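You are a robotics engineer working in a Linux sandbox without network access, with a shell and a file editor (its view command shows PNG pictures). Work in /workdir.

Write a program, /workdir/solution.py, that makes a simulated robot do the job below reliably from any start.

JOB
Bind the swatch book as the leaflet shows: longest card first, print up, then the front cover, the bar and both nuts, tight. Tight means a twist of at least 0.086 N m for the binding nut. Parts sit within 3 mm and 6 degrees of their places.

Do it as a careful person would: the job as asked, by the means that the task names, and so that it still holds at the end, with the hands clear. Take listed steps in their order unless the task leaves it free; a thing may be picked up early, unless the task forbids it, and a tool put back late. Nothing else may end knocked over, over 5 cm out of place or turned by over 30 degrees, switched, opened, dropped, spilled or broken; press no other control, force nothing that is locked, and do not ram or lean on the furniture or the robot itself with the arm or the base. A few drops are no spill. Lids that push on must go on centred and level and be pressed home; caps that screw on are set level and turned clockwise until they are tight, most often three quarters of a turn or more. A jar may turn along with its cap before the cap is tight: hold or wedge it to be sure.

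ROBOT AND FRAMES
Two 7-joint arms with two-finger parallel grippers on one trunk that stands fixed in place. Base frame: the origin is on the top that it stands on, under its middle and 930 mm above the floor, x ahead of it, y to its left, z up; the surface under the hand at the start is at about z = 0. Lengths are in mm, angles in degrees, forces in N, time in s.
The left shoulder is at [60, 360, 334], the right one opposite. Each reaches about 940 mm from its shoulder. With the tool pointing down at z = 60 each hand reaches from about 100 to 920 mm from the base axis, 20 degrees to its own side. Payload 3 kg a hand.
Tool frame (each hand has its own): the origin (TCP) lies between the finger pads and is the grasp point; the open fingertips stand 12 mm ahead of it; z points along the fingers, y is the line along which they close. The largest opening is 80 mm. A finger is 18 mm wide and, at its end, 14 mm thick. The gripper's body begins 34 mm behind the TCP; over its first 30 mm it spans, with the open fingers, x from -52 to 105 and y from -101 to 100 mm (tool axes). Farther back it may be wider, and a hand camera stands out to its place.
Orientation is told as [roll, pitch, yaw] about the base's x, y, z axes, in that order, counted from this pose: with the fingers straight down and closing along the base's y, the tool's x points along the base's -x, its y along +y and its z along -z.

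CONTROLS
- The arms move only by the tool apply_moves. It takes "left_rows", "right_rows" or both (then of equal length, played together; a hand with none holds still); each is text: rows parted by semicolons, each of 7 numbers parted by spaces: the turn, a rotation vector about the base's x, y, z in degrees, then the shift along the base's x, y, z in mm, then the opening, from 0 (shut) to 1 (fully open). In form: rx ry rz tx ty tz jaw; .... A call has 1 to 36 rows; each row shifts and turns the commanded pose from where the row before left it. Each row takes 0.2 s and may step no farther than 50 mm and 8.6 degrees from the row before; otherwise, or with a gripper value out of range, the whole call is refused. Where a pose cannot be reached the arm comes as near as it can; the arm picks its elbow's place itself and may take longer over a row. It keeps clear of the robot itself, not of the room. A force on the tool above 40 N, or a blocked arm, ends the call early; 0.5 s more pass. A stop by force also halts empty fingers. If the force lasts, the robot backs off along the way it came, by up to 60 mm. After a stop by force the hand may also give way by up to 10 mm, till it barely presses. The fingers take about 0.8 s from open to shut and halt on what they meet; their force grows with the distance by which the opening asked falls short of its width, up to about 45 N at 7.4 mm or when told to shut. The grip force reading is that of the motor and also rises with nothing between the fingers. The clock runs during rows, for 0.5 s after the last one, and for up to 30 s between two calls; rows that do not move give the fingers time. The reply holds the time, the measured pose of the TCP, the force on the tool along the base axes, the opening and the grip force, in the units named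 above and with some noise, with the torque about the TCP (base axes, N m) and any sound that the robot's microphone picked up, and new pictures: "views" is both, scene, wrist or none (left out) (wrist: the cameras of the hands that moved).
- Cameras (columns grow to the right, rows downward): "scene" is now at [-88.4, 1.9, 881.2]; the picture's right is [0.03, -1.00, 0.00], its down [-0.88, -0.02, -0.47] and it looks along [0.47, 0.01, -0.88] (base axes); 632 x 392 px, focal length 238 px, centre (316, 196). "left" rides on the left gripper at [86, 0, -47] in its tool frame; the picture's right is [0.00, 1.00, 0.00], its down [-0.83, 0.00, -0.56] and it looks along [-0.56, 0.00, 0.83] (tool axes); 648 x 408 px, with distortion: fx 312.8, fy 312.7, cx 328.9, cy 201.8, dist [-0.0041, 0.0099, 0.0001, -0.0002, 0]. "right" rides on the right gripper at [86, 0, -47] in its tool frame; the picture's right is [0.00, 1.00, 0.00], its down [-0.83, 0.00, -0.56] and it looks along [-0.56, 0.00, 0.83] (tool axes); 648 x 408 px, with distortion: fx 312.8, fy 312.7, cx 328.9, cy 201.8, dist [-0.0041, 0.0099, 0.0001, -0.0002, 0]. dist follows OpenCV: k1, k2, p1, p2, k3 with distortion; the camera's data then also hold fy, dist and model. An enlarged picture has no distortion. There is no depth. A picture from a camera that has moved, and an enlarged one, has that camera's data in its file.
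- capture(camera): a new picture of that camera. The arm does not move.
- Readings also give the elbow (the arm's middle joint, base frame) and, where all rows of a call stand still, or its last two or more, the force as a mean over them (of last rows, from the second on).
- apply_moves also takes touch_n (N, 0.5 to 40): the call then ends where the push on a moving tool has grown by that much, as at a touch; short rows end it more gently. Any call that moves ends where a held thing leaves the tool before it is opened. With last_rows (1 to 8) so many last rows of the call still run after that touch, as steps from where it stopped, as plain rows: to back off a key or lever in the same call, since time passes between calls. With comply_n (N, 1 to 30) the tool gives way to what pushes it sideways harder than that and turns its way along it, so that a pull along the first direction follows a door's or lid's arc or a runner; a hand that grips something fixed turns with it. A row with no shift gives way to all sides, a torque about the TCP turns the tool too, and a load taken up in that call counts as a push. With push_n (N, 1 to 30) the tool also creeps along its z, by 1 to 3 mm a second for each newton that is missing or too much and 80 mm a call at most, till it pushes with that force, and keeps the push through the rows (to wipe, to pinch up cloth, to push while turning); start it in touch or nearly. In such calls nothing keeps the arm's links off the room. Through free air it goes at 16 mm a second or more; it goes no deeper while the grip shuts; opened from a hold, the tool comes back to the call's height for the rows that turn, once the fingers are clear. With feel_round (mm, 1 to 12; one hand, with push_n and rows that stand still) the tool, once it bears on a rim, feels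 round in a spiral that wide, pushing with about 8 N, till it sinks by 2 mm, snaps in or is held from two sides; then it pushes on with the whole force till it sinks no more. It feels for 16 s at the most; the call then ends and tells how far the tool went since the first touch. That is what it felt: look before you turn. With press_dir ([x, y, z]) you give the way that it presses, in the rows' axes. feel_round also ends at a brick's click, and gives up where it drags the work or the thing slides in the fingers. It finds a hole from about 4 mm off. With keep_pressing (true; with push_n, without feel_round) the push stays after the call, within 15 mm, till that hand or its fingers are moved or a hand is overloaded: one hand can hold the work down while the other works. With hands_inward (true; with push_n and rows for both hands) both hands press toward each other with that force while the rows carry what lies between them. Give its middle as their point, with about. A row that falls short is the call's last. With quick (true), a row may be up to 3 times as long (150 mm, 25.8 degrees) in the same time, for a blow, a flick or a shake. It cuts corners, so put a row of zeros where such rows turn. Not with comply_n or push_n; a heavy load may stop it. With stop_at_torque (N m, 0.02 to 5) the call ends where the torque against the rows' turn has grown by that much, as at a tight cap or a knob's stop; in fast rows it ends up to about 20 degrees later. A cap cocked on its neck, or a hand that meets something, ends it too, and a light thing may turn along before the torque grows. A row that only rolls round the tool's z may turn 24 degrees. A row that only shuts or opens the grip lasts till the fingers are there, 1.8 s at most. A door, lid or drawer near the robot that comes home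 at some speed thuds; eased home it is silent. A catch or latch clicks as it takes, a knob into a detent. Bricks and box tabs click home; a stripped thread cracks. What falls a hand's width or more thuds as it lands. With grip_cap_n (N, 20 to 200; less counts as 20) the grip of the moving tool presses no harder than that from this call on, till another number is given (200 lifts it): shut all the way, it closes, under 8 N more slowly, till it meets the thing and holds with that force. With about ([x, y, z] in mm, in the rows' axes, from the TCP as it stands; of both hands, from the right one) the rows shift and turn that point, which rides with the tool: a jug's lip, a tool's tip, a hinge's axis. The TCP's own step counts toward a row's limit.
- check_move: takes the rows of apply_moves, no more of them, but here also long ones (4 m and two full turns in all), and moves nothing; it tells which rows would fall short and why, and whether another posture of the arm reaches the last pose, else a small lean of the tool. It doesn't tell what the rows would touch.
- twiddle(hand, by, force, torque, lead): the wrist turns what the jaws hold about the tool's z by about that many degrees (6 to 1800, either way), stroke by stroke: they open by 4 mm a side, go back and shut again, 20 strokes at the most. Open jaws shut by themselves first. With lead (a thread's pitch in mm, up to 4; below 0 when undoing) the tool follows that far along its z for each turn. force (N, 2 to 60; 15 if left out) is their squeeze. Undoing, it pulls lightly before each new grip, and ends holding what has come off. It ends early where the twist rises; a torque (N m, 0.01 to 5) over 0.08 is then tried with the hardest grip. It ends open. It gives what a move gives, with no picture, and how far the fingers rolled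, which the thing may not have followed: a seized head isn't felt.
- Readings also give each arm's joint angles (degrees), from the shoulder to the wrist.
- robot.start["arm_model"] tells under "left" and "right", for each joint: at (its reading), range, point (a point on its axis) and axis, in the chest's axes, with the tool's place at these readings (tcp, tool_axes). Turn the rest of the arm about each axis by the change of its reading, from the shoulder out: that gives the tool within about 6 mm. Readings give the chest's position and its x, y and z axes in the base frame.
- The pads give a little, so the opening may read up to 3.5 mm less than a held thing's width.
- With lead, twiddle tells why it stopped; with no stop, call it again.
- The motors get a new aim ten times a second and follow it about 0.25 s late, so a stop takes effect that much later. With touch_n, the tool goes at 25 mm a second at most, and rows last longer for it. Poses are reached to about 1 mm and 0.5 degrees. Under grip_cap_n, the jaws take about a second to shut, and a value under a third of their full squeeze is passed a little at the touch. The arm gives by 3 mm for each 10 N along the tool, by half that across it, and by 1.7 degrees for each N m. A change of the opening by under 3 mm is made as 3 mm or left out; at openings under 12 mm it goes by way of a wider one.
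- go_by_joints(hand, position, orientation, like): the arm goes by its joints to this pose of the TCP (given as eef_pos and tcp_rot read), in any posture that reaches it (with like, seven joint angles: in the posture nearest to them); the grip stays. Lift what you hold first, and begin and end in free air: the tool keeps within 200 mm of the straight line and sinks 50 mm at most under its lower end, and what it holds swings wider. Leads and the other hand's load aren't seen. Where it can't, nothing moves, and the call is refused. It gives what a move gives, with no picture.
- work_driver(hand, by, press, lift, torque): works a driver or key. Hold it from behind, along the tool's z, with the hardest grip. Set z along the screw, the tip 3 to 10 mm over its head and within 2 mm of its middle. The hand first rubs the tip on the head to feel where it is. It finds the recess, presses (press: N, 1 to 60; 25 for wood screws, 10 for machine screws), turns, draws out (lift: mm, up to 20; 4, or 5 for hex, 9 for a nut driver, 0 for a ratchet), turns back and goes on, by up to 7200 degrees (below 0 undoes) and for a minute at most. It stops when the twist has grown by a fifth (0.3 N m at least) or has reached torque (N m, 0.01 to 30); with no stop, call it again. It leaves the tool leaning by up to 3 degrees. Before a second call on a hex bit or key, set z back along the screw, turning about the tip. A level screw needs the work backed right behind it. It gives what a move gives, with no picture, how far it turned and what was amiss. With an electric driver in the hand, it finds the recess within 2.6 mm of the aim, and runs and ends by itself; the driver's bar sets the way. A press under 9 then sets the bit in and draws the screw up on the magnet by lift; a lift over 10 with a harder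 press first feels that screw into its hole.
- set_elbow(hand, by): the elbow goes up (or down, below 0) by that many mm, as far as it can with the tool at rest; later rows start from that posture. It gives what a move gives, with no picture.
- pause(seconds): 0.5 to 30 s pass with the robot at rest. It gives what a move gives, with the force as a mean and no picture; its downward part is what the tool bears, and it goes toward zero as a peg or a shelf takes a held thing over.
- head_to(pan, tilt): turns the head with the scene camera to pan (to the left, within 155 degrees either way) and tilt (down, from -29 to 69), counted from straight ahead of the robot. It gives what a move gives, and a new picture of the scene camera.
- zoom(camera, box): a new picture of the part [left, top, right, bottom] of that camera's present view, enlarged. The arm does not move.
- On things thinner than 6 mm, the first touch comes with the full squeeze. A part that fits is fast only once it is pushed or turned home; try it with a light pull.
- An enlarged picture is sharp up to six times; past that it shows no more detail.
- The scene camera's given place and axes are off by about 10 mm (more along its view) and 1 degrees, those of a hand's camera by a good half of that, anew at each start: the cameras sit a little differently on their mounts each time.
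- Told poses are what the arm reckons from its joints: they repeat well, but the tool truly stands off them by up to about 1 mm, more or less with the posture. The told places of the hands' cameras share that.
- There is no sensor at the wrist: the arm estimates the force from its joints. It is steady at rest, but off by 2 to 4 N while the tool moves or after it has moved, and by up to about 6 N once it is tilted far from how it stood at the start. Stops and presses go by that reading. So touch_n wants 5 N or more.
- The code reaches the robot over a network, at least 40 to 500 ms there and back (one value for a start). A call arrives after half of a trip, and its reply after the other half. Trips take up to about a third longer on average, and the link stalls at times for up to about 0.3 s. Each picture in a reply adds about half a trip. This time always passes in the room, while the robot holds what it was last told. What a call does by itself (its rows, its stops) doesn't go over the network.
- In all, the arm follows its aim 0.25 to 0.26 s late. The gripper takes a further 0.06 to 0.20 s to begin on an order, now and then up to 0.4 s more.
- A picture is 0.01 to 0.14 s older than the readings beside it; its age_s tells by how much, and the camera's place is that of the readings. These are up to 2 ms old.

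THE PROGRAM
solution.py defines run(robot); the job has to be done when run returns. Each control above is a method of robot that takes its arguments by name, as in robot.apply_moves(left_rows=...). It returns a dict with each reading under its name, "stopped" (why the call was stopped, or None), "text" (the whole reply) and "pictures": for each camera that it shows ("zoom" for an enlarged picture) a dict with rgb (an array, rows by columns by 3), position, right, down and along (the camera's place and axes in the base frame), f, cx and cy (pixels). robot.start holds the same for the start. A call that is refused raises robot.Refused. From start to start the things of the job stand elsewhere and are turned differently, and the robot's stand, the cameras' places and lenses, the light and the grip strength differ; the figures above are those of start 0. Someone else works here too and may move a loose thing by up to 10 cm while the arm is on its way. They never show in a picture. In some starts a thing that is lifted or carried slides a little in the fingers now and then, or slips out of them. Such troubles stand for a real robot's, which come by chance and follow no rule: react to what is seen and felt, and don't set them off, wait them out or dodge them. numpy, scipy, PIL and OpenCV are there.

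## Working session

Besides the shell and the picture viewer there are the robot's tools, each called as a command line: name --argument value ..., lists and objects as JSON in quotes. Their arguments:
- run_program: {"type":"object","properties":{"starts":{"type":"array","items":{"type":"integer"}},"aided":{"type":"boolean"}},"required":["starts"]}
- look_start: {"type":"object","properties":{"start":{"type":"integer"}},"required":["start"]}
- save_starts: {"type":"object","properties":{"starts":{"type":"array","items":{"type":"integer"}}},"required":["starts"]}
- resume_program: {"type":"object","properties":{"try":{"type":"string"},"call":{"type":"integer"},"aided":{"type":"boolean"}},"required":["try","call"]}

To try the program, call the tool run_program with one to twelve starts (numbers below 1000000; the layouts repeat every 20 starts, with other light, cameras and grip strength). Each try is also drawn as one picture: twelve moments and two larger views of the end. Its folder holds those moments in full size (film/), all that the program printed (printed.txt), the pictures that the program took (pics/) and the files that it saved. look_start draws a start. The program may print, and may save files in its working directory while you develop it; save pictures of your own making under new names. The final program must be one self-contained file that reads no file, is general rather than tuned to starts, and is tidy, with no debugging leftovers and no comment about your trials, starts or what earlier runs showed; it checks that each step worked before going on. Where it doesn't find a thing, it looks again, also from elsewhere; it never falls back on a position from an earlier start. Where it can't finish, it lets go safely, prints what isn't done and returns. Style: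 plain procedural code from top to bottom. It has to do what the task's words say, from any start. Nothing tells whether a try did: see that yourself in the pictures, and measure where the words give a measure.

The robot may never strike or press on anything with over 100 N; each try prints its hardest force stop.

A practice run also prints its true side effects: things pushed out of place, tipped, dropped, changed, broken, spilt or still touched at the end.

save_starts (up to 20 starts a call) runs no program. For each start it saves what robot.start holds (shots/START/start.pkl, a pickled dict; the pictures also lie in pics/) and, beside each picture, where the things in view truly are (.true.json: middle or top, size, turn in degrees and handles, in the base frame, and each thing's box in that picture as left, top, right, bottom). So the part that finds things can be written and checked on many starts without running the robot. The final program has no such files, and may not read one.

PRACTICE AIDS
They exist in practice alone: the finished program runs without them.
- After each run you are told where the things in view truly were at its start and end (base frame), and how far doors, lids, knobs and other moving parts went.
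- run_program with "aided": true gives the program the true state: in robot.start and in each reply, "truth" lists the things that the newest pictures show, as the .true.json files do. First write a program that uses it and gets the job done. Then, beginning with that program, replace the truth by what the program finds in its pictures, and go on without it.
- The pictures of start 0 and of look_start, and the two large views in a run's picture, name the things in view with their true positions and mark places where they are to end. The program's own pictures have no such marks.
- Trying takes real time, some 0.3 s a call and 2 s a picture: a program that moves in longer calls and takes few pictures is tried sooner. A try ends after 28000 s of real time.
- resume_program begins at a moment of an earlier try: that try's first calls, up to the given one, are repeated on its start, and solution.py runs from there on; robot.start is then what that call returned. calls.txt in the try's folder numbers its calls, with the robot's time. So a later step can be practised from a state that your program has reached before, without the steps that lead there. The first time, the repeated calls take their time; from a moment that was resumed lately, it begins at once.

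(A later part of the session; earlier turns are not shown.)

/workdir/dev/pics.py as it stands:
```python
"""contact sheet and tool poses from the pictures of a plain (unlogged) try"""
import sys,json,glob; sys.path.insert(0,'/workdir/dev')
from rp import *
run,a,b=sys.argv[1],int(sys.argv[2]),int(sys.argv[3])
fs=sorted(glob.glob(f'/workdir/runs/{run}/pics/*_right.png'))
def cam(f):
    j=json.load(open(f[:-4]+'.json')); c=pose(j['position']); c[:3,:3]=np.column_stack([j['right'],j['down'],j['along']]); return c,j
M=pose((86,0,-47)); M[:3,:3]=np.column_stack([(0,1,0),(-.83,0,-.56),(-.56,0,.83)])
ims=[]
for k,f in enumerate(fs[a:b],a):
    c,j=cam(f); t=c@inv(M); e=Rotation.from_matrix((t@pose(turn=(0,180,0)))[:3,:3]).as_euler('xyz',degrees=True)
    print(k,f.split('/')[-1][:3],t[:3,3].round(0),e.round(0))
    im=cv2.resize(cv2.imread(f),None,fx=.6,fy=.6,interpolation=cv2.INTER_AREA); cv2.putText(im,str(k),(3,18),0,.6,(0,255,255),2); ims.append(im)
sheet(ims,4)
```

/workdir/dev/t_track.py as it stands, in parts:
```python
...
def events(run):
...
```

View /tmp/m143a.png

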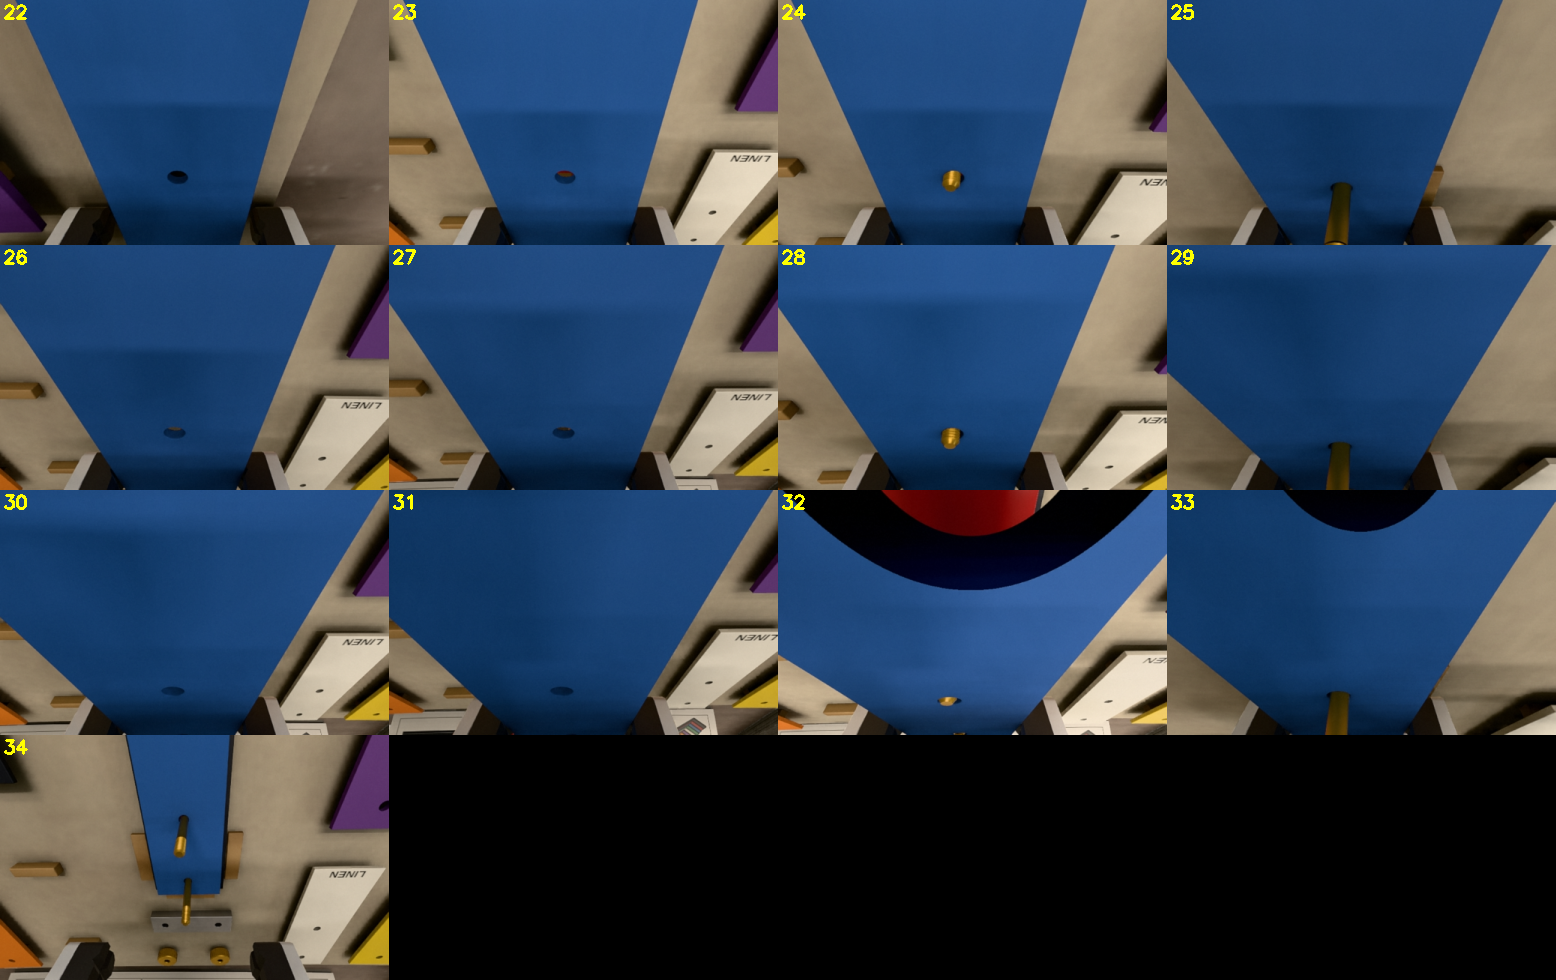

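View /tmp/m143b.png

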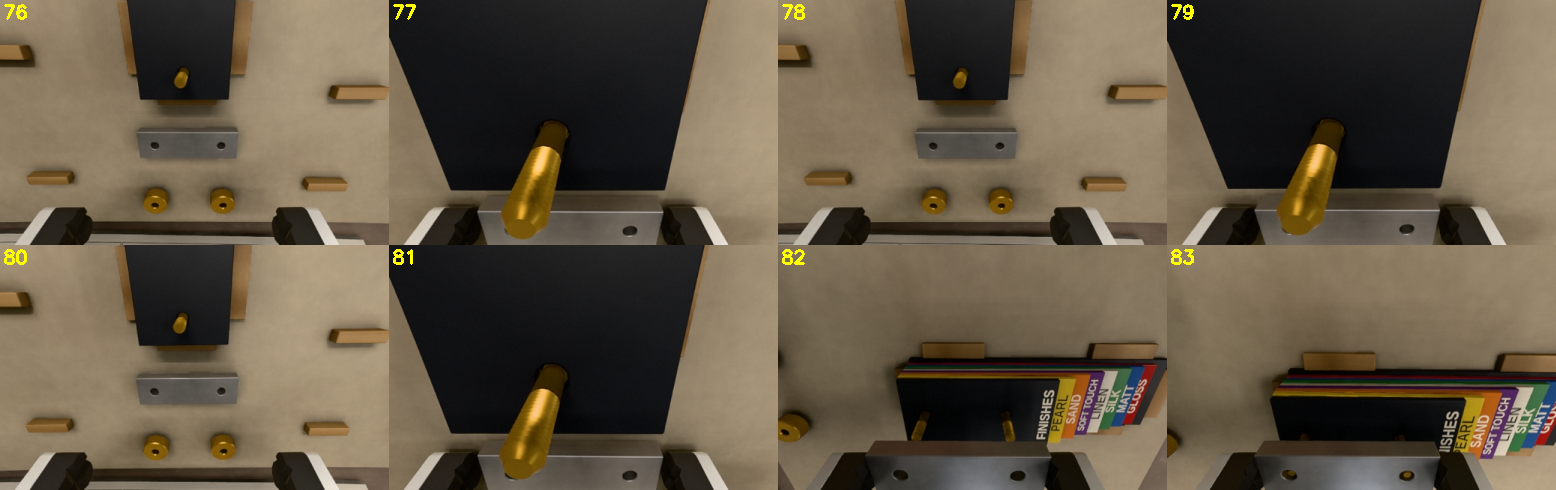

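```bash
cd /workdir; cp /tmp/final_034.py solution.py; md5sum solution.py src/final_034.py runs/034_start147/solution.py; wc -l solution.py; cat runs/035_start147/printed.txt | tail -5; ls runs/035_start147; export OMP_NUM_THREADS=1; for r in 141 142 144 145 146 148 149 150 172 175; do echo == $r; python3 dev/pics.py 034_start$r 14 120 | awk '{ $2=""; print }' | tr -d '[]' | awk '{printf "%s:(%d,%d,%d|%d,%d,%d) ", $1,$2,$3,$4,$5,$6,$7} END{print ""}'; done
```

```text
b9c596210fc043bbb7ae569e68aa5f42  solution.py
b9c596210fc043bbb7ae569e68aa5f42  src/final_034.py
b9c596210fc043bbb7ae569e68aa5f42  runs/034_start147/solution.py
1142 solution.py
chest position: [-0.1, -0.0, 334.0]
chest axes: [[1.0, 0.0, 0.0], [0.0, 1.0, 0.0], [0.0, 0.0, 1.0]]
head pan, tilt: [1.2, 61.9]
stops so far: 1, the hardest at 40 N
STOPPED: None
calls.txt
film
film.png
printed.txt
solution.py
== 141
14:(487,-156,90|0,0,0) 15:(487,-156,26|0,0,0) 16:(382,-44,76|0,0,0) 17:(382,-44,58|0,0,0) 18:(382,-44,29|0,0,0) 19:(382,-44,93|0,0,0) 20:(357,145,91|0,0,0) 21:(357,146,26|0,0,0) 22:(383,-44,76|0,0,1) 23:(384,-44,75|0,3,0) 24:(383,-44,58|0,4,0) 25:(383,-44,32|0,4,0) 26:(382,-45,95|0,0,0) 27:(348,-234,91|0,0,0) 28:(348,-234,27|0,0,0) 29:(382,-45,76|0,0,0) 30:(383,-45,59|0,0,0) 31:(383,-44,34|0,0,0) 32:(384,-44,98|0,0,0) 33:(487,68,91|0,0,0) 34:(487,67,26|0,0,0) 35:(383,-44,75|0,0,0) 36:(383,-45,57|0,0,1) 37:(383,-45,37|0,0,1) 38:(382,-45,101|0,0,0) 39:(328,67,91|0,0,0) 40:(327,68,26|0,0,0) 41:(383,-44,76|0,0,0) 42:(383,-44,58|0,0,0) 43:(383,-44,40|0,0,0) 44:(382,-45,104|0,0,0) 45:(488,-234,91|0,0,0) 46:(487,-234,25|0,0,0) 47:(383,-44,75|0,0,0) 48:(383,-45,57|0,-1,-1) 49:(383,-44,43|0,0,0) 50:(383,-45,107|0,0,0) 51:(421,146,90|0,20,-180) 52:(422,146,27|0,20,-180) 53:(407,67,76|0,20,-180) 54:(450,68,150|0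,15,0) 55:(470,68,90|0,0,1) 56:(472,68,26|0,0,0) 57:(383,-45,75|0,0,0) 58:(383,-45,58|0,0,0) 59:(383,-44,47|0,0,0) 60:(383,-44,109|0,0,0) 61:(298,-157,91|0,20,0) 62:(297,-156,26|0,20,0) 63:(384,-44,76|0,20,1) 64:(383,-45,60|0,20,0) 65:(383,-44,53|0,20,0) 66:(382,-45,112|0,0,0) 67:(451,-44,89|0,10,0) 68:(450,-44,25|0,10,0) 69:(450,-45,65|0,10,0) 70:(450,-44,151|0,15,0) 71:(453,-43,89|0,10,-7) 72:(453,-43,26|0,10,-7) 73:(373,-44,83|0,10,90) 74:(373,-45,66|0,10,90) 75:(372,-43,53|0,10,90) 76:(372,-45,117|0,0,90) 77:(505,-17,89|0,0,-30) 78:(505,-17,26|0,0,-30) 79:(397,-46,84|0,0,-30) 80:(397,-45,67|0,0,-30) 81:(397,-44,133|0,0,0) 82:(397,-44,132|0,0,0) 83:(397,-44,130|0,0,0) 84:(397,-44,128|0,0,0) 85:(396,-45,124|0,0,1) 86:(506,-75,91|0,0,30) 87:(504,-72,26|0,0,30) 88:(348,-44,83|0,0,30) 89:(348,-45,66|0,0,30) 90:(348,-45,132|0,0,1) 91:(349,-45,132|0,0,0) 92:(349,-44,131|0,0,0) 93:(348,-45,128|0,0,0) 94:(349,-45,125|0,0,1) 95:(397,-45,125|0,0,0) 96:(396,-45,125|0,0,0) 97:(349,-45,125|0,0,0) 98:(349,-45,125|0,0,0) 
== 142
14:(488,-107,90|0,0,0) 15:(488,-106,27|0,0,0) 16:(383,6,76|0,0,0) 17:(384,5,59|0,0,0) 18:(383,5,29|0,0,0) 19:(382,5,92|0,0,0) 20:(358,195,90|0,0,0) 21:(358,195,27|0,0,0) 22:(383,6,76|0,0,0) 23:(383,5,58|0,0,0) 24:(383,6,31|0,0,0) 25:(383,5,95|0,0,0) 26:(349,-184,91|0,0,0) 27:(349,-185,27|0,0,0) 28:(383,6,76|0,0,0) 29:(383,5,60|0,0,0) 30:(383,5,35|0,0,0) 31:(383,5,97|0,0,0) 32:(488,117,90|0,0,0) 33:(488,117,26|0,0,0) 34:(384,6,76|0,0,0) 35:(383,5,59|0,0,0) 36:(384,5,38|0,-1,0) 37:(383,6,101|0,0,0) 38:(329,117,90|0,0,0) 39:(328,117,26|0,0,0) 40:(382,5,76|0,0,0) 41:(384,5,58|0,0,0) 42:(384,5,41|0,0,0) 43:(383,5,104|0,0,0) 44:(488,-184,90|0,0,0) 45:(488,-184,26|0,0,0) 46:(383,5,75|0,0,0) 47:(383,6,58|0,0,0) 48:(383,5,43|0,0,0) 49:(383,5,107|0,0,0) 50:(424,194,91|0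,20,-180) 51:(423,196,27|0,20,-180) 52:(409,118,76|0,20,180) 53:(450,117,150|0,15,0) 54:(474,117,90|0,0,0) 55:(475,117,26|0,0,0) 56:(384,6,76|0,0,0) 57:(384,5,58|0,0,0) 58:(384,6,47|0,0,0) 59:(384,5,110|0,0,0) 60:(299,-107,91|0,0,0) 61:(298,-106,26|0,0,0) 62:(383,6,75|0,0,0) 63:(383,4,58|0,0,0) 64:(383,5,49|0,0,0) 65:(384,6,113|0,0,0) 66:(451,5,89|0,10,0) 67:(451,5,26|0,10,0) 68:(374,6,83|0,10,90) 69:(374,5,66|0,10,90) 70:(373,6,53|0,10,90) 71:(373,5,117|0,0,90) 72:(522,32,90|0,0,-30) 73:(526,34,26|0,-1,-30) 74:(397,6,84|0,-1,-30) 75:(397,5,67|0,-1,-30) 76:(398,5,132|0,0,0) 77:(398,6,132|0,0,0) 78:(397,5,131|0,0,0) 79:(398,5,127|0,0,0) 80:(398,5,125|0,0,0) 81:(502,-23,90|0,0,30) 82:(506,-23,26|0,0,30) 83:(350,6,82|0,0,30) 84:(350,6,67|0,0,30) 85:(350,5,131|0,0,0) 86:(350,6,132|0,0,0) 87:(350,5,130|0,0,0) 88:(350,4,128|0,0,0) 89:(350,5,124|0,0,0) 90:(397,6,125|0,0,0) 91:(398,6,125|0,0,0) 92:(350,5,125|0,0,0) 93:(350,5,125|0,0,0) 
== 144
14:(488,-56,90|0,0,0) 15:(488,-56,26|0,0,0) 16:(384,56,75|0,0,0) 17:(383,56,59|0,0,0) 18:(384,56,29|0,0,0) 19:(383,55,92|0,0,0) 20:(358,247,91|0,0,0) 21:(359,245,27|0,0,0) 22:(384,56,76|0,0,0) 23:(384,55,59|0,0,0) 24:(383,56,32|0,0,0) 25:(384,56,94|0,0,0) 26:(348,-134,91|0,0,0) 27:(348,-133,26|0,0,0) 28:(384,56,75|0,0,0) 29:(384,56,58|0,0,-1) 30:(383,57,35|0,0,0) 31:(384,56,97|0,0,0) 32:(488,168,91|0,0,0) 33:(489,168,25|0,0,0) 34:(384,56,75|0,0,0) 35:(384,55,58|0,0,0) 36:(384,57,38|0,0,0) 37:(383,56,101|0,0,0) 38:(328,168,91|0,0,0) 39:(328,167,26|0,0,0) 40:(383,55,75|0,0,0) 41:(384,56,58|0,0,0) 42:(383,55,40|1,0,-1) 43:(382,52,100|0,0,0) 44:(487,-133,91|0,0,0) 45:(489,-134,25|0,0,0) 46:(384,56,75|0,0,0) 47:(384,56,57|0,0,0) 48:(384,56,43|0,0,0) 49:(384,56,107|0,0,0) 50:(424,247,91|0,20,-180) 51:(423,245,26|0,20,180) 52:(408,167,76|0,20,-180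) 53:(450,168,151|0,15,0) 54:(474,168,90|0,0,0) 55:(474,168,25|0,0,0) 56:(384,56,75|0,0,0) 57:(383,56,58|0,0,0) 58:(384,56,46|0,0,0) 59:(384,56,109|0,0,0) 60:(298,-56,90|0,0,0) 61:(298,-56,26|0,0,0) 62:(382,55,76|0,0,0) 63:(383,56,58|0,0,0) 64:(383,55,50|0,0,0) 65:(383,55,112|0,0,0) 66:(451,56,89|0,10,0) 67:(451,56,26|0,10,0) 68:(374,55,83|0,10,90) 69:(374,55,67|0,10,90) 70:(373,56,55|0,10,90) 71:(374,56,117|0,0,90) 72:(515,70,90|0,0,0) 73:(524,76,26|0,0,0) 74:(398,56,83|0,0,0) 75:(398,55,67|0,0,0) 76:(397,56,132|0,0,0) 77:(397,56,131|0,0,0) 78:(398,57,131|0,0,0) 79:(398,56,128|0,0,0) 80:(398,56,126|0,0,0) 81:(496,24,90|0,0,30) 82:(505,28,26|0,0,30) 83:(350,56,83|0,0,30) 84:(350,56,67|0,0,30) 85:(349,55,132|0,0,0) 86:(349,56,132|0,0,0) 87:(349,56,130|0,0,0) 88:(350,56,128|0,-1,0) 89:(350,56,126|0,0,0) 90:(398,55,125|0,0,0) 91:(397,55,125|0,0,0) 92:(350,56,125|0,0,0) 93:(349,56,125|0,0,0) 
== 145
14:(487,-157,91|0,0,0) 15:(487,-158,26|0,0,0) 16:(486,-158,67|0,0,0) 17:(435,-158,151|0,15,0) 18:(489,-158,90|0,0,0) 19:(489,-157,26|0,0,0) 20:(382,-45,75|0,0,0) 21:(381,-47,59|0,0,0) 22:(381,-45,29|0,0,0) 23:(381,-45,93|0,0,0) 24:(356,144,91|0,0,0) 25:(357,144,26|0,0,0) 26:(381,-46,75|0,0,0) 27:(381,-46,58|0,0,0) 28:(381,-45,32|0,0,0) 29:(382,-46,95|0,0,0) 30:(348,-236,91|0,0,0) 31:(346,-236,27|0,0,0) 32:(380,-45,76|-1,-1,0) 33:(381,-46,59|0,0,0) 34:(381,-45,35|0,0,0) 35:(381,-45,98|0,0,0) 36:(486,66,91|0,0,0) 37:(487,66,26|0,0,0) 38:(381,-46,76|0,0,0) 39:(381,-46,57|0,0,0) 40:(382,-46,38|0,0,1) 41:(382,-46,100|0,0,0) 42:(326,67,91|0,0,0) 43:(327,66,26|0,0,0) 44:(381,-46,76|0,0,0) 45:(381,-45,58|0,0,0) 46:(382,-46,41|0,0,0) 47:(381,-46,103|0,0,0) 48:(486,-235,90|0,0,0) 49:(487,-236,26|0,0,0) 50:(381,-46,76|0,0,0) 51:(381,-46,58|0,0,0) 52:(382,-46,44|0,0,0) 53:(382,-46,107|0,0,0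) 54:(420,145,91|0,20,-180) 55:(422,144,26|0,19,-180) 56:(407,66,76|0,19,-180) 57:(449,66,150|0,15,0) 58:(473,66,90|0,0,0) 59:(472,66,26|0,0,1) 60:(381,-45,76|0,0,0) 61:(382,-46,58|0,0,0) 62:(381,-46,47|0,-1,-1) 63:(381,-46,110|0,0,0) 64:(299,-158,90|0,20,0) 65:(297,-157,27|0,20,0) 66:(381,-45,76|0,20,0) 67:(381,-46,58|0,20,0) 68:(381,-46,52|0,20,0) 69:(381,-45,113|0,-1,0) 70:(450,-46,89|0,10,0) 71:(450,-46,25|0,10,0) 72:(372,-46,82|0,10,90) 73:(371,-46,66|0,10,90) 74:(371,-46,54|0,10,91) 75:(371,-46,118|0,0,90) 76:(506,-81,90|0,0,0) 77:(504,-74,27|0,0,0) 78:(395,-46,83|0,0,0) 79:(395,-46,67|0,0,1) 80:(396,-45,132|0,0,0) 81:(395,-46,132|0,0,0) 82:(396,-45,130|0,0,0) 83:(395,-45,128|0,0,0) 84:(395,-46,126|0,0,0) 85:(507,-8,90|0,0,0) 86:(504,-2,27|0,0,0) 87:(346,-46,84|0,0,0) 88:(347,-46,67|0,-1,0) 89:(348,-46,133|0,0,0) 90:(348,-45,131|0,0,1) 91:(348,-46,130|0,0,0) 92:(348,-46,129|0,0,1) 93:(348,-46,126|0,0,0) 94:(395,-45,126|0,0,0) 95:(395,-45,125|0,0,0) 96:(347,-46,125|0,0,0) 97:(348,-47,125|0,0,0) 
== 146
14:(488,-106,91|0,0,0) 15:(489,-107,26|0,0,0) 16:(383,5,75|0,0,0) 17:(384,5,59|0,0,0) 18:(384,6,29|0,-1,0) 19:(384,6,92|0,0,0) 20:(357,196,91|0,0,0) 21:(359,195,27|0,0,0) 22:(383,6,75|0,0,0) 23:(384,6,59|0,0,0) 24:(384,5,32|0,0,0) 25:(384,6,94|0,0,0) 26:(348,-185,91|0,0,0) 27:(348,-184,27|0,0,0) 28:(384,7,76|0,0,0) 29:(384,6,58|0,0,0) 30:(384,6,35|0,0,0) 31:(384,5,97|0,0,0) 32:(488,118,90|0,0,0) 33:(488,117,27|0,0,0) 34:(383,6,76|0,0,0) 35:(384,6,59|0,0,0) 36:(383,6,37|0,0,-1) 37:(384,6,102|0,-1,0) 38:(328,117,90|0,0,0) 39:(328,117,27|0,-1,0) 40:(382,6,75|0,-1,0) 41:(383,6,58|0,0,0) 42:(383,6,40|0,0,0) 43:(383,6,104|0,0,0) 44:(489,-184,91|0,0,0) 45:(489,-185,26|0,0,0) 46:(383,6,75|0,0,0) 47:(382,6,58|0,0,1) 48:(383,5,44|0,-1,0) 49:(383,6,107|0,0,0) 50:(423,197,90|0,20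,180) 51:(423,195,27|0,20,180) 52:(408,119,76|0,20,-180) 53:(451,117,151|0,15,0) 54:(474,118,90|0,0,0) 55:(475,117,26|0,0,0) 56:(383,5,75|0,0,0) 57:(384,5,59|0,0,0) 58:(383,5,46|0,0,0) 59:(383,6,110|0,-1,0) 60:(299,-107,91|0,0,0) 61:(298,-107,27|0,0,0) 62:(382,6,76|0,0,0) 63:(382,6,59|0,0,0) 64:(383,5,50|0,0,0) 65:(383,5,113|0,0,0) 66:(451,6,89|0,10,0) 67:(452,5,26|0,10,0) 68:(373,6,82|0,10,90) 69:(372,6,66|0,10,91) 70:(373,6,54|0,10,91) 71:(372,7,117|0,0,90) 72:(486,-27,90|0,-1,0) 73:(486,-26,150|0,15,0) 74:(459,55,91|0,0,0) 75:(458,55,26|0,0,0) 76:(397,5,83|0,0,0) 77:(396,5,67|0,0,0) 78:(397,6,133|0,0,0) 79:(396,6,132|0,0,0) 80:(397,5,130|0,0,0) 81:(397,6,129|0,0,0) 82:(396,5,126|0,0,0) 83:(506,38,90|0,0,-30) 84:(505,34,27|0,0,-30) 85:(348,6,84|0,0,-30) 86:(348,6,67|0,0,-30) 87:(348,5,132|0,0,0) 88:(350,5,132|0,0,0) 89:(348,5,131|0,0,0) 90:(349,6,130|0,0,0) 91:(349,6,127|0,0,0) 92:(397,5,127|0,0,0) 93:(398,5,126|0,0,0) 94:(349,5,126|0,0,0) 95:(350,4,126|0,0,0) 
== 148
14:(487,-107,91|0,0,0) 15:(487,-107,26|0,0,0) 16:(383,6,75|0,0,0) 17:(382,5,58|0,0,0) 18:(382,5,29|0,0,0) 19:(382,4,91|0,0,0) 20:(357,195,92|0,0,0) 21:(356,195,27|0,0,0) 22:(382,5,76|0,0,1) 23:(382,6,59|0,0,0) 24:(382,6,32|0,0,0) 25:(383,5,95|0,0,0) 26:(336,-184,90|0,0,0) 27:(338,-185,27|0,-1,0) 28:(372,5,76|0,-1,0) 29:(372,5,59|0,-1,0) 30:(373,5,34|0,0,0) 31:(383,5,98|0,-1,0) 32:(487,117,90|0,0,0) 33:(487,117,26|0,0,0) 34:(382,5,75|0,0,0) 35:(382,5,58|0,0,1) 36:(382,5,37|0,0,1) 37:(382,6,101|0,0,0) 38:(327,117,91|0,0,0) 39:(327,116,27|0,0,0) 40:(382,5,76|1,0,0) 41:(383,5,58|0,0,0) 42:(382,5,40|0,0,0) 43:(382,5,103|0,0,0) 44:(488,-184,90|0,0,0) 45:(487,-185,26|0,0,0) 46:(382,6,75|0,0,0) 47:(382,5,58|0,0,0) 48:(380,5,42|-1,0,0) 49:(380,7,105|0,0,1) 50:(421,195,90|0,20,-180) 51:(422,195,27|0,20,-180) 52:(406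,117,77|0,20,-180) 53:(450,117,151|0,15,0) 54:(473,117,90|0,0,0) 55:(472,116,26|0,0,0) 56:(382,5,76|0,0,0) 57:(382,4,58|0,0,0) 58:(382,5,47|0,0,0) 59:(381,5,110|0,0,0) 60:(298,-107,90|0,0,0) 61:(296,-107,27|0,0,0) 62:(381,5,76|0,0,0) 63:(380,5,59|0,0,0) 64:(381,5,50|0,0,0) 65:(382,4,112|0,0,0) 66:(450,5,89|0,10,0) 67:(450,5,26|0,10,0) 68:(372,6,83|0,10,90) 69:(372,5,67|0,9,91) 70:(371,5,55|0,9,91) 71:(371,5,117|0,0,90) 72:(496,32,90|0,0,-30) 73:(505,33,27|0,0,0) 74:(396,5,83|0,0,0) 75:(396,4,67|0,0,0) 76:(396,5,132|0,0,0) 77:(396,4,131|0,-1,0) 78:(396,5,130|0,0,0) 79:(396,5,129|0,0,0) 80:(396,5,127|0,0,0) 81:(485,-41,90|0,0,0) 82:(493,-42,27|0,0,0) 83:(349,5,84|0,0,0) 84:(348,5,68|0,0,0) 85:(347,5,132|0,0,0) 86:(348,5,131|0,0,0) 87:(348,5,131|0,0,0) 88:(348,4,128|0,0,0) 89:(348,4,126|0,0,0) 90:(396,4,124|0,0,0) 91:(395,5,126|0,0,0) 92:(348,5,125|0,0,0) 93:(347,4,126|0,0,0) 
== 149
14:(438,-57,90|0,0,0) 15:(438,-57,27|0,0,0) 16:(334,55,77|0,0,0) 17:(334,56,59|0,0,0) 18:(334,56,29|0,0,0) 19:(333,56,92|0,0,0) 20:(308,245,90|0,0,0) 21:(308,245,27|0,0,0) 22:(334,54,75|0,0,0) 23:(333,56,58|0,0,0) 24:(333,56,33|0,0,0) 25:(334,56,95|0,0,0) 26:(299,-134,90|0,0,-1) 27:(298,-135,27|0,0,0) 28:(333,56,76|0,0,0) 29:(333,55,59|0,0,0) 30:(333,55,35|0,0,0) 31:(334,56,98|0,0,0) 32:(438,167,90|0,0,0) 33:(438,168,27|0,0,0) 34:(333,57,77|0,0,0) 35:(332,54,59|0,0,0) 36:(333,55,38|0,0,0) 37:(333,56,102|0,-1,0) 38:(278,167,91|0,0,0) 39:(278,167,26|0,0,0) 40:(332,55,75|0,0,0) 41:(333,55,58|0,0,1) 42:(333,56,41|0,0,0) 43:(334,55,103|0,0,0) 44:(438,-135,91|0,0,0) 45:(438,-134,27|0,0,0) 46:(333,56,75|0,0,0) 47:(333,56,59|0,0,0) 48:(333,56,44|0,0,-1) 49:(334,56,107|0,0,0) 50:(371,244,90|0,20,-180) 51:(373,246,27|0,20,180) 52:(358,167,76|0,20,180) 53:(401,167,150|0,15,0) 54:(423,167,91|0,-1,0) 55:(424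,167,26|0,0,0) 56:(333,56,75|0,0,0) 57:(334,56,58|0,0,0) 58:(334,56,47|0,0,0) 59:(333,55,111|0,0,0) 60:(249,-56,91|0,0,0) 61:(249,-57,26|0,0,0) 62:(333,54,76|0,0,0) 63:(333,56,59|0,0,0) 64:(333,56,50|0,0,0) 65:(333,56,113|0,0,0) 66:(402,55,90|0,10,0) 67:(402,56,25|0,10,0) 68:(323,56,82|0,10,90) 69:(323,56,65|0,10,90) 70:(322,56,54|0,10,90) 71:(324,57,117|0,0,90) 72:(481,8,90|0,0,0) 73:(472,16,26|0,0,0) 74:(347,56,83|0,0,0) 75:(347,55,67|0,0,0) 76:(348,56,132|0,0,0) 77:(346,56,132|0,-1,0) 78:(346,56,132|0,-1,0) 79:(347,56,130|0,0,0) 80:(347,56,127|0,0,0) 81:(466,76,89|0,0,-30) 82:(455,83,26|0,0,-30) 83:(298,55,83|0,0,-30) 84:(299,56,67|0,0,-30) 85:(299,56,132|0,0,0) 86:(299,56,131|0,0,0) 87:(299,55,131|0,0,0) 88:(299,55,128|0,0,0) 89:(300,55,127|0,0,0) 90:(346,56,126|0,0,0) 91:(347,56,126|0,0,0) 92:(299,56,126|0,0,0) 93:(299,56,126|0,0,0) 
== 150
14:(487,-107,91|0,0,1) 15:(486,-107,26|0,0,1) 16:(381,5,74|0,0,0) 17:(381,6,58|0,0,0) 18:(381,5,29|0,0,0) 19:(382,5,92|0,0,0) 20:(355,195,91|0,0,0) 21:(356,196,27|0,0,1) 22:(381,6,76|0,0,1) 23:(381,5,59|0,0,0) 24:(382,5,32|0,0,0) 25:(382,6,95|0,0,1) 26:(348,-185,90|0,0,0) 27:(347,-184,26|0,0,1) 28:(382,6,75|0,0,1) 29:(381,6,58|0,0,1) 30:(382,6,34|0,0,0) 31:(382,6,99|0,0,1) 32:(486,118,91|0,0,0) 33:(486,117,26|0,0,1) 34:(381,6,75|0,0,1) 35:(381,6,57|0,0,1) 36:(382,5,37|0,0,1) 37:(382,6,102|0,0,1) 38:(326,117,90|0,0,1) 39:(326,116,27|0,0,1) 40:(381,6,76|0,0,1) 41:(381,6,59|0,0,1) 42:(381,6,41|0,0,1) 43:(381,5,104|0,0,1) 44:(488,-184,90|0,0,1) 45:(487,-184,26|0,0,1) 46:(382,7,75|0,0,1) 47:(381,6,43|0,0,0) 48:(382,6,44|0,0,0) 49:(381,6,107|0,0,0) 50:(422,194,90|0,20,-179) 51:(421,196,27|0,20,-179) 52:(407,119,76|0,20,-180) 53:(450,118,150|0,15,0) 54:(472,117,90|0,0,0) 55:(472,117,27|0,0,0) 56:(381,7,76|0,0,0) 57:(382,6,59|0,0,1) 58:(382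,6,46|0,0,1) 59:(382,6,110|0,0,1) 60:(299,-108,90|0,0,0) 61:(296,-107,27|0,0,1) 62:(381,5,75|0,0,1) 63:(380,6,58|0,0,1) 64:(380,4,49|0,0,1) 65:(381,5,113|0,0,1) 66:(450,7,89|0,10,0) 67:(450,5,26|0,10,0) 68:(371,5,83|0,10,90) 69:(372,5,65|0,10,91) 70:(372,4,54|0,10,90) 71:(371,4,117|0,0,91) 72:(507,-25,90|0,0,0) 73:(504,-23,26|0,0,0) 74:(396,4,82|0,0,1) 75:(395,5,66|0,0,1) 76:(395,4,132|0,0,1) 77:(395,5,132|0,0,1) 78:(396,4,130|0,0,1) 79:(396,5,127|0,0,1) 80:(395,4,127|0,0,1) 81:(509,31,89|0,0,-30) 82:(504,33,27|0,0,-30) 83:(347,4,83|0,0,-30) 84:(347,5,67|0,0,-29) 85:(348,4,132|0,0,0) 86:(347,4,132|0,-1,1) 87:(346,4,131|0,0,1) 88:(348,4,128|0,0,0) 89:(348,4,126|0,0,1) 90:(395,4,126|0,0,1) 91:(396,4,126|0,0,1) 92:(347,5,126|0,0,1) 93:(347,4,127|0,0,0) 
== 172
14:(487,-208,91|0,0,0) 15:(488,-207,27|0,0,0) 16:(383,-95,76|0,0,0) 17:(383,-95,59|0,0,0) 18:(382,-95,28|-1,0,0) 19:(383,-95,92|0,0,0) 20:(357,95,91|0,0,0) 21:(358,95,26|0,0,0) 22:(383,-96,75|0,0,0) 23:(383,-96,58|0,0,0) 24:(383,-95,31|0,0,1) 25:(382,-95,95|0,0,0) 26:(349,-286,90|0,20,0) 27:(348,-285,26|0,20,0) 28:(384,-96,76|0,20,0) 29:(383,-95,59|0,20,0) 30:(383,-95,37|0,20,0) 31:(383,-96,98|0,0,0) 32:(487,17,90|0,0,0) 33:(487,17,26|0,0,0) 34:(383,-95,76|0,0,0) 35:(382,-95,58|0,0,0) 36:(382,-95,38|0,0,0) 37:(383,-95,101|0,0,0) 38:(328,17,90|0,-1,0) 39:(328,17,27|0,0,0) 40:(382,-95,76|0,0,0) 41:(383,-95,59|0,0,0) 42:(382,-96,39|0,0,1) 43:(382,-96,102|0,0,1) 44:(488,-285,90|0,0,0) 45:(488,-286,26|0,0,0) 46:(382,-96,76|0,0,0) 47:(382,-96,59|0,0,0) 48:(383,-96,45|0,0,0) 49:(382,-97,107|0,0,0) 50:(423,94,91|0,20,-180) 51:(421,94,26|0,20,-180) 52:(408,18,76|0,20,-180) 53:(451,16,150|0,15,0) 54:(472,16,90|0,0,0) 55:(473,17,25|0,0,0) 56:(382,-95,75|0,0,0) 57:(383,-97,58|0,0,0) 58:(382,-97,47|0,0,0) 59:(383,-96,109|0,0,0) 60:(298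,-207,91|0,19,0) 61:(298,-208,27|0,20,0) 62:(383,-96,76|0,20,0) 63:(382,-96,59|0,20,0) 64:(382,-96,52|0,20,0) 65:(382,-96,113|0,0,0) 66:(451,-95,89|0,10,0) 67:(450,-96,25|0,10,0) 68:(372,-95,83|0,10,91) 69:(372,-97,66|0,10,90) 70:(371,-96,54|0,10,90) 71:(373,-96,117|0,0,90) 72:(499,-115,90|0,0,-30) 73:(505,-125,26|0,0,-30) 74:(396,-96,83|0,0,-30) 75:(396,-96,67|0,0,-29) 76:(396,-96,132|0,0,0) 77:(397,-96,131|0,0,0) 78:(395,-96,131|0,0,0) 79:(396,-97,128|0,0,0) 80:(396,-96,126|0,0,0) 81:(499,-62,90|0,0,-30) 82:(505,-69,26|0,0,-30) 83:(348,-96,83|0,0,-30) 84:(349,-96,68|0,0,-29) 85:(348,-97,132|0,0,0) 86:(348,-97,132|0,0,0) 87:(348,-96,131|0,0,0) 88:(348,-95,126|0,0,0) 89:(348,-96,125|0,0,0) 90:(396,-96,125|0,0,0) 91:(396,-95,125|0,0,0) 92:(349,-97,126|0,0,1) 93:(348,-96,125|0,0,0) 
== 175
14:(486,-208,91|0,0,0) 15:(486,-207,26|0,0,0) 16:(382,-96,76|0,0,0) 17:(382,-95,57|0,0,0) 18:(381,-95,29|0,0,0) 19:(381,-95,92|0,0,0) 20:(357,95,91|0,0,0) 21:(357,96,26|0,0,0) 22:(381,-94,75|0,0,0) 23:(382,-95,57|0,0,-1) 24:(381,-95,32|0,0,0) 25:(381,-95,94|0,0,0) 26:(314,-286,91|0,20,0) 27:(314,-285,26|0,19,0) 28:(444,-207,76|0,19,0) 29:(434,-208,151|0,15,0) 30:(475,-208,90|0,0,0) 31:(476,-208,27|0,0,-1) 32:(382,-95,76|0,0,0) 33:(381,-95,58|0,0,0) 34:(382,-95,34|0,0,0) 35:(382,-95,98|0,0,0) 36:(487,16,91|0,0,0) 37:(487,17,26|0,0,0) 38:(382,-95,76|0,0,0) 39:(381,-95,57|0,0,0) 40:(381,-94,38|0,0,0) 41:(381,-95,100|0,0,0) 42:(327,17,91|0,-1,0) 43:(327,17,26|0,-1,0) 44:(382,-94,76|0,0,0) 45:(382,-95,58|0,-1,0) 46:(382,-96,41|0,0,-1) 47:(382,-94,104|0,0,0) 48:(485,-286,91|0,0,0) 49:(486,-285,26|0,0,0) 50:(382,-95,75|0,0,0) 51:(381,-94,59|0,0,0) 52:(382,-94,43|0,0,-1) 53:(382,-95,107|0,0,0) 54:(423,93,90|0,20,180) 55:(421,96,26|0,19,180) 56:(407,18,75|0,19,180) 57:(449,17,150|0,15,0) 58:(472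,16,90|0,0,0) 59:(472,17,26|0,0,-1) 60:(382,-93,75|0,0,-1) 61:(382,-94,58|0,0,-1) 62:(382,-94,47|0,0,-1) 63:(382,-94,110|0,0,-1) 64:(296,-207,90|0,20,0) 65:(296,-207,27|0,20,0) 66:(381,-93,76|0,20,0) 67:(381,-94,59|0,20,0) 68:(381,-94,52|0,20,0) 69:(382,-94,113|0,0,0) 70:(446,-107,89|0,10,-5) 71:(446,-107,26|0,10,-5) 72:(372,-95,82|0,10,90) 73:(370,-94,66|-1,10,90) 74:(372,-94,54|0,10,90) 75:(371,-94,118|0,0,90) 76:(489,-59,90|0,0,0) 77:(490,-60,25|0,0,0) 78:(396,-94,81|0,0,0) 79:(396,-94,66|0,0,0) 80:(395,-94,132|0,0,0) 81:(396,-94,132|0,0,0) 82:(396,-95,131|0,0,0) 83:(395,-95,128|0,0,0) 84:(396,-95,125|0,0,0) 85:(504,-122,90|0,0,30) 86:(504,-123,26|0,0,30) 87:(347,-94,83|0,0,30) 88:(347,-95,66|0,0,30) 89:(348,-94,132|0,-1,0) 90:(348,-94,131|0,0,0) 91:(348,-95,130|0,0,0) 92:(347,-94,128|0,0,0) 93:(348,-95,125|0,0,0) 94:(395,-94,125|0,0,0) 95:(395,-95,126|0,0,0) 96:(348,-95,125|0,0,0) 97:(348,-93,125|0,0,0) 
```

```bash
cd /workdir; export OMP_NUM_THREADS=1; python3 - <<'EOF'
import glob,cv2,numpy as np
def row(run,ks):
    fs=sorted(glob.glob(f'/workdir/runs/034_start{run}/pics/*_right.png'))
    out=[]
    for k in ks:
        im=cv2.resize(cv2.imread(fs[k]),None,fx=.6,fy=.6,interpolation=cv2.INTER_AREA)
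        cv2.putText(im,f'{run}:{k}',(3,18),0,.6,(0,255,255),2); out.append(im)
    return np.hstack(out)
cv2.imwrite('/tmp/events.png',np.vstack([row(141,[67,68,69,70]),row(145,[14,15,16,17]),row(146,[71,72,73,74]),row(175,[26,27,28,29]),row(150,[46,47,48,49])]))
EOF
for r in 147 172 142; do awk 'NR<=76{t=$2; d=t-p; p=t; printf "%s(%.1f) ", $1,d} END{print "\n"}' runs/034_start$r/calls.txt; done
```

```text
1(2.3) 2(3.0) 3(1.0) 4(6.1) 5(1.8) 6(1.5) 7(1.0) 8(2.2) 9(1.0) 10(2.2) 11(1.8) 12(1.4) 13(1.1) 14(1.4) 15(1.0) 16(2.1) 17(1.0) 18(1.4) 19(1.0) 20(1.6) 21(1.0) 22(7.3) 23(1.0) 24(3.4) 25(1.0) 26(3.4) 27(1.0) 28(5.9) 29(1.0) 30(3.6) 31(1.1) 32(1.9) 33(2.7) 34(1.7) 35(1.0) 36(1.7) 37(1.1) 38(1.5) 39(1.8) 40(1.0) 41(1.5) 42(4.4) 43(1.0) 44(2.3) 45(1.0) 46(3.6) 47(1.1) 48(2.0) 49(2.8) 50(1.9) 51(1.0) 52(1.6) 53(1.1) 54(1.6) 55(1.7) 56(1.0) 57(1.4) 58(4.3) 59(1.0) 60(4.8) 61(1.0) 62(6.3) 63(1.0) 64(2.1) 65(2.8) 66(2.0) 67(1.0) 68(1.8) 69(1.0) 70(1.8) 71(1.1) 72(3.2) 73(4.3) 74(1.1) 75(2.3) 76(1.0) 

1(3.8) 2(4.1) 3(1.5) 4(5.5) 5(0.8) 6(1.0) 7(0.7) 8(1.2) 9(0.8) 10(1.8) 11(0.8) 12(1.2) 13(0.8) 14(1.2) 15(0.7) 16(1.7) 17(0.7) 18(1.1) 19(0.8) 20(1.0) 21(0.8) 22(6.9) 23(0.7) 24(3.1) 25(0.8) 26(3.0) 27(0.8) 28(5.6) 29(0.8) 30(3.3) 31(0.7) 32(1.5) 33(2.6) 34(1.4) 35(0.8) 36(3.5) 37(0.7) 38(1.8) 39(0.8) 40(1.1) 41(4.2) 42(0.8) 43(1.7) 44(0.8) 45(3.2) 46(0.8) 47(1.5) 48(2.5) 49(1.8) 50(0.8) 51(1.4) 52(0.7) 53(1.7) 54(0.8) 55(1.1) 56(4.2) 57(0.8) 58(4.6) 59(0.8) 60(5.7) 61(0.8) 62(1.3) 63(2.5) 64(2.4) 65(1.5) 66(1.3) 67(0.8) 68(1.5) 69(0.7) 70(1.1) 71(4.1) 72(0.8) 73(1.9) 74(0.8) 75(3.3) 76(0.7) 

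1(3.4) 2(2.9) 3(0.9) 4(5.2) 5(0.9) 6(1.2) 7(0.9) 8(1.2) 9(0.9) 10(2.0) 11(0.9) 12(1.4) 13(0.8) 14(1.3) 15(0.9) 16(1.9) 17(0.9) 18(1.2) 19(0.9) 20(1.2) 21(0.9) 22(7.1) 23(0.9) 24(3.2) 25(0.8) 26(3.3) 27(0.9) 28(5.7) 29(0.9) 30(3.5) 31(0.9) 32(1.6) 33(2.7) 34(1.5) 35(0.9) 36(1.5) 37(0.9) 38(2.0) 39(0.9) 40(1.2) 41(4.3) 42(0.9) 43(1.9) 44(0.9) 45(3.4) 46(1.0) 47(1.6) 48(2.7) 49(1.7) 50(0.9) 51(1.5) 52(0.9) 53(1.9) 54(0.9) 55(1.2) 56(4.0) 57(0.9) 58(2.3) 59(0.9) 60(3.4) 61(0.9) 62(1.7) 63(2.7) 64(1.8) 65(0.9) 66(1.5) 67(0.9) 68(1.8) 69(0.9) 70(1.2) 71(3.7) 72(0.9) 73(2.1) 74(0.9) 75(3.5) 76(0.9) 
```

View /tmp/events.png

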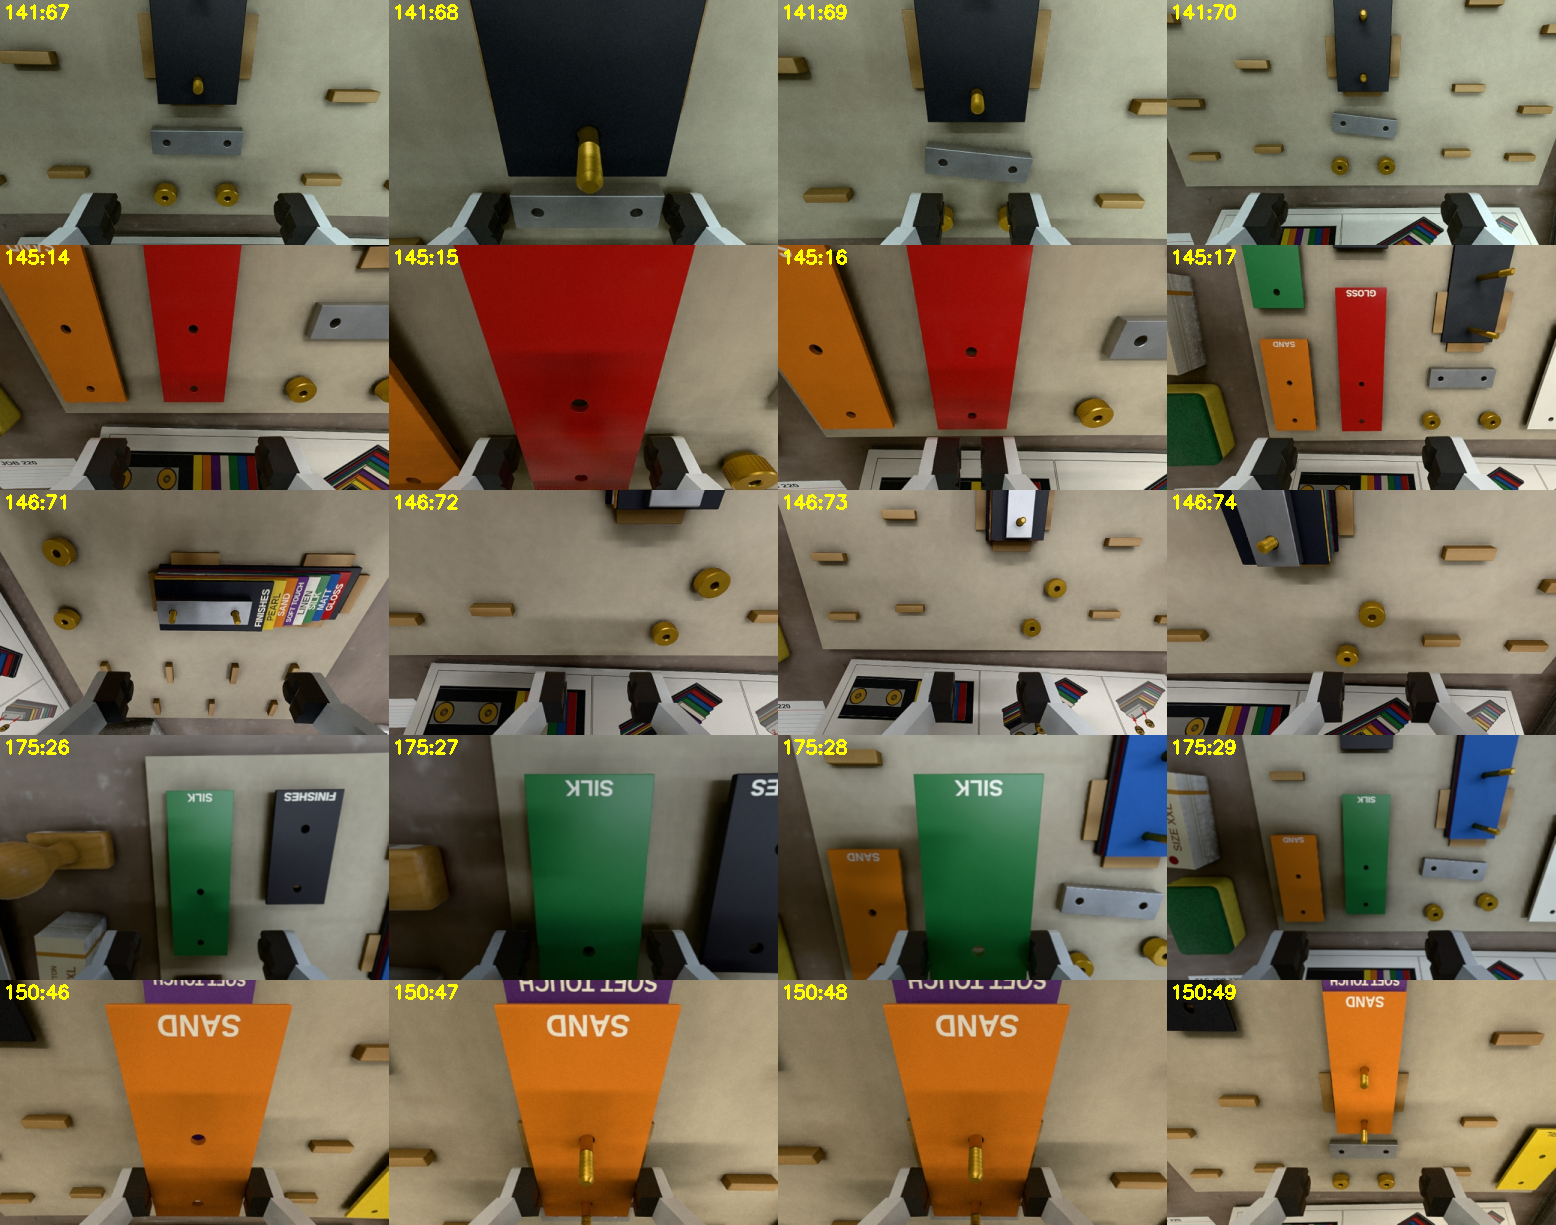

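```bash
cd /workdir; cat > /tmp/stub.py <<'EOF'
def run(robot):
    print([l for l in robot.start["text"].split("\n") if "right_eef" in l or "right_force" in l or "stop" in l.lower() or "sound" in l])
    print("STOPPED:", robot.start["stopped"])
EOF
cp /tmp/stub.py solution.py
```

```text
(no output)
```

resume_program --try "034_start147" --call 27

```text
start 147: the program ran to its end; ended at 54 s after 0 calls; force stops 0; side effects: none; picture: runs/036_start147/film.png
truly, at the start (base frame, mm): back cover middle [325.0, 5.0, 34.0], turned -90.0 degrees; red sample card middle [435.0, -107.0, 21.0], turned -90.0 degrees; blue sample card middle [310.0, 195.0, 21.0], turned -90.0 degrees; green sample card middle [305.0, -185.0, 21.0], turned -90.0 degrees; white sample card middle [450.0, 117.0, 21.0], turned -90.0 degrees; purple sample card middle [295.0, 117.0, 21.0], turned -90.0 degrees; orange sample card middle [460.0, -185.0, 21.0], turned -90.0 degrees; yellow sample card middle [465.0, 195.0, 21.0], turned -90.0 degrees; front cover middle [280.0, -107.0, 21.0], turned -90.0 degrees; binding bar middle [458.0, 24.0, 15.0], turned 159.0 degrees; binding nut middle [505.0, 33.0, 17.0], turned -90.0 degrees; binding nut middle [514.0, -14.0, 17.0], turned 77.0 degrees; printed sheet middle [555.0, 509.0, 113.0], its own corners [[750.0, 316.0, 113.0], [658.0, 764.0, 113.0], [359.0, 702.0, 113.0], [452.0, 255.0, 113.0]], 100% lying open; printed sheet middle [555.0, 513.0, 114.0], its own corners [[749.0, 318.0, 114.0], [660.0, 766.0, 114.0], [361.0, 707.0, 114.0], [450.0, 259.0, 114.0]], 100% lying open; printed sheet middle [555.0, 516.0, 115.0], its own corners [[750.0, 322.0, 115.0], [659.0, 770.0, 114.0], [360.0, 710.0,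 114.0], [451.0, 262.0, 114.0]], 100% lying open; printed sheet bundle middle [555.0, 509.0, 102.0], turned 102.0 degrees
truly, at the end (base frame, mm): back cover middle [325.0, 5.0, 34.0], turned -90.0 degrees; red sample card middle [435.0, -107.0, 21.0], turned -90.0 degrees; blue sample card middle [310.0, 195.0, 21.0], turned -90.0 degrees; green sample card middle [305.0, -185.0, 21.0], turned -90.0 degrees; white sample card middle [450.0, 117.0, 21.0], turned -90.0 degrees; purple sample card middle [295.0, 117.0, 21.0], turned -90.0 degrees; orange sample card middle [460.0, -185.0, 21.0], turned -90.0 degrees; yellow sample card middle [465.0, 195.0, 21.0], turned -90.0 degrees; front cover middle [280.0, -107.0, 21.0], turned -90.0 degrees; binding bar middle [458.0, 24.0, 15.0], turned 159.0 degrees; binding nut middle [505.0, 33.0, 17.0], turned -90.0 degrees; binding nut middle [514.0, -14.0, 17.0], turned 77.0 degrees; beige work board middle [375.0, 5.0, 10.0], turned -90.0 degrees; printed sheet middle [555.0, 539.0, 118.0], its own corners [[750.0, 345.0, 118.0], [659.0, 793.0, 118.0], [360.0, 732.0, 118.0], [451.0, 285.0, 118.0]], 100% lying open; printed sheet middle [555.0, 536.0, 118.0], its own corners [[748.0, 341.0, 118.0], [661.0, 789.0, 118.0], [361.0, 731.0, 118.0], [449.0, 282.0, 118.0]], 100% lying open; printed sheet middle [555.0, 532.0, 117.0], its own corners [[750.0, 338.0, 117.0], [659.0, 786.0, 117.0], [360.0, 726.0, 117.0], [451.0, 278.0, 117.0]], 100% lying open
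['right_eef_pos: [379.6, 9.2, 110.8]', 'right_force: [-0.7, 0.1, -1.5]']
STOPPED: None
```

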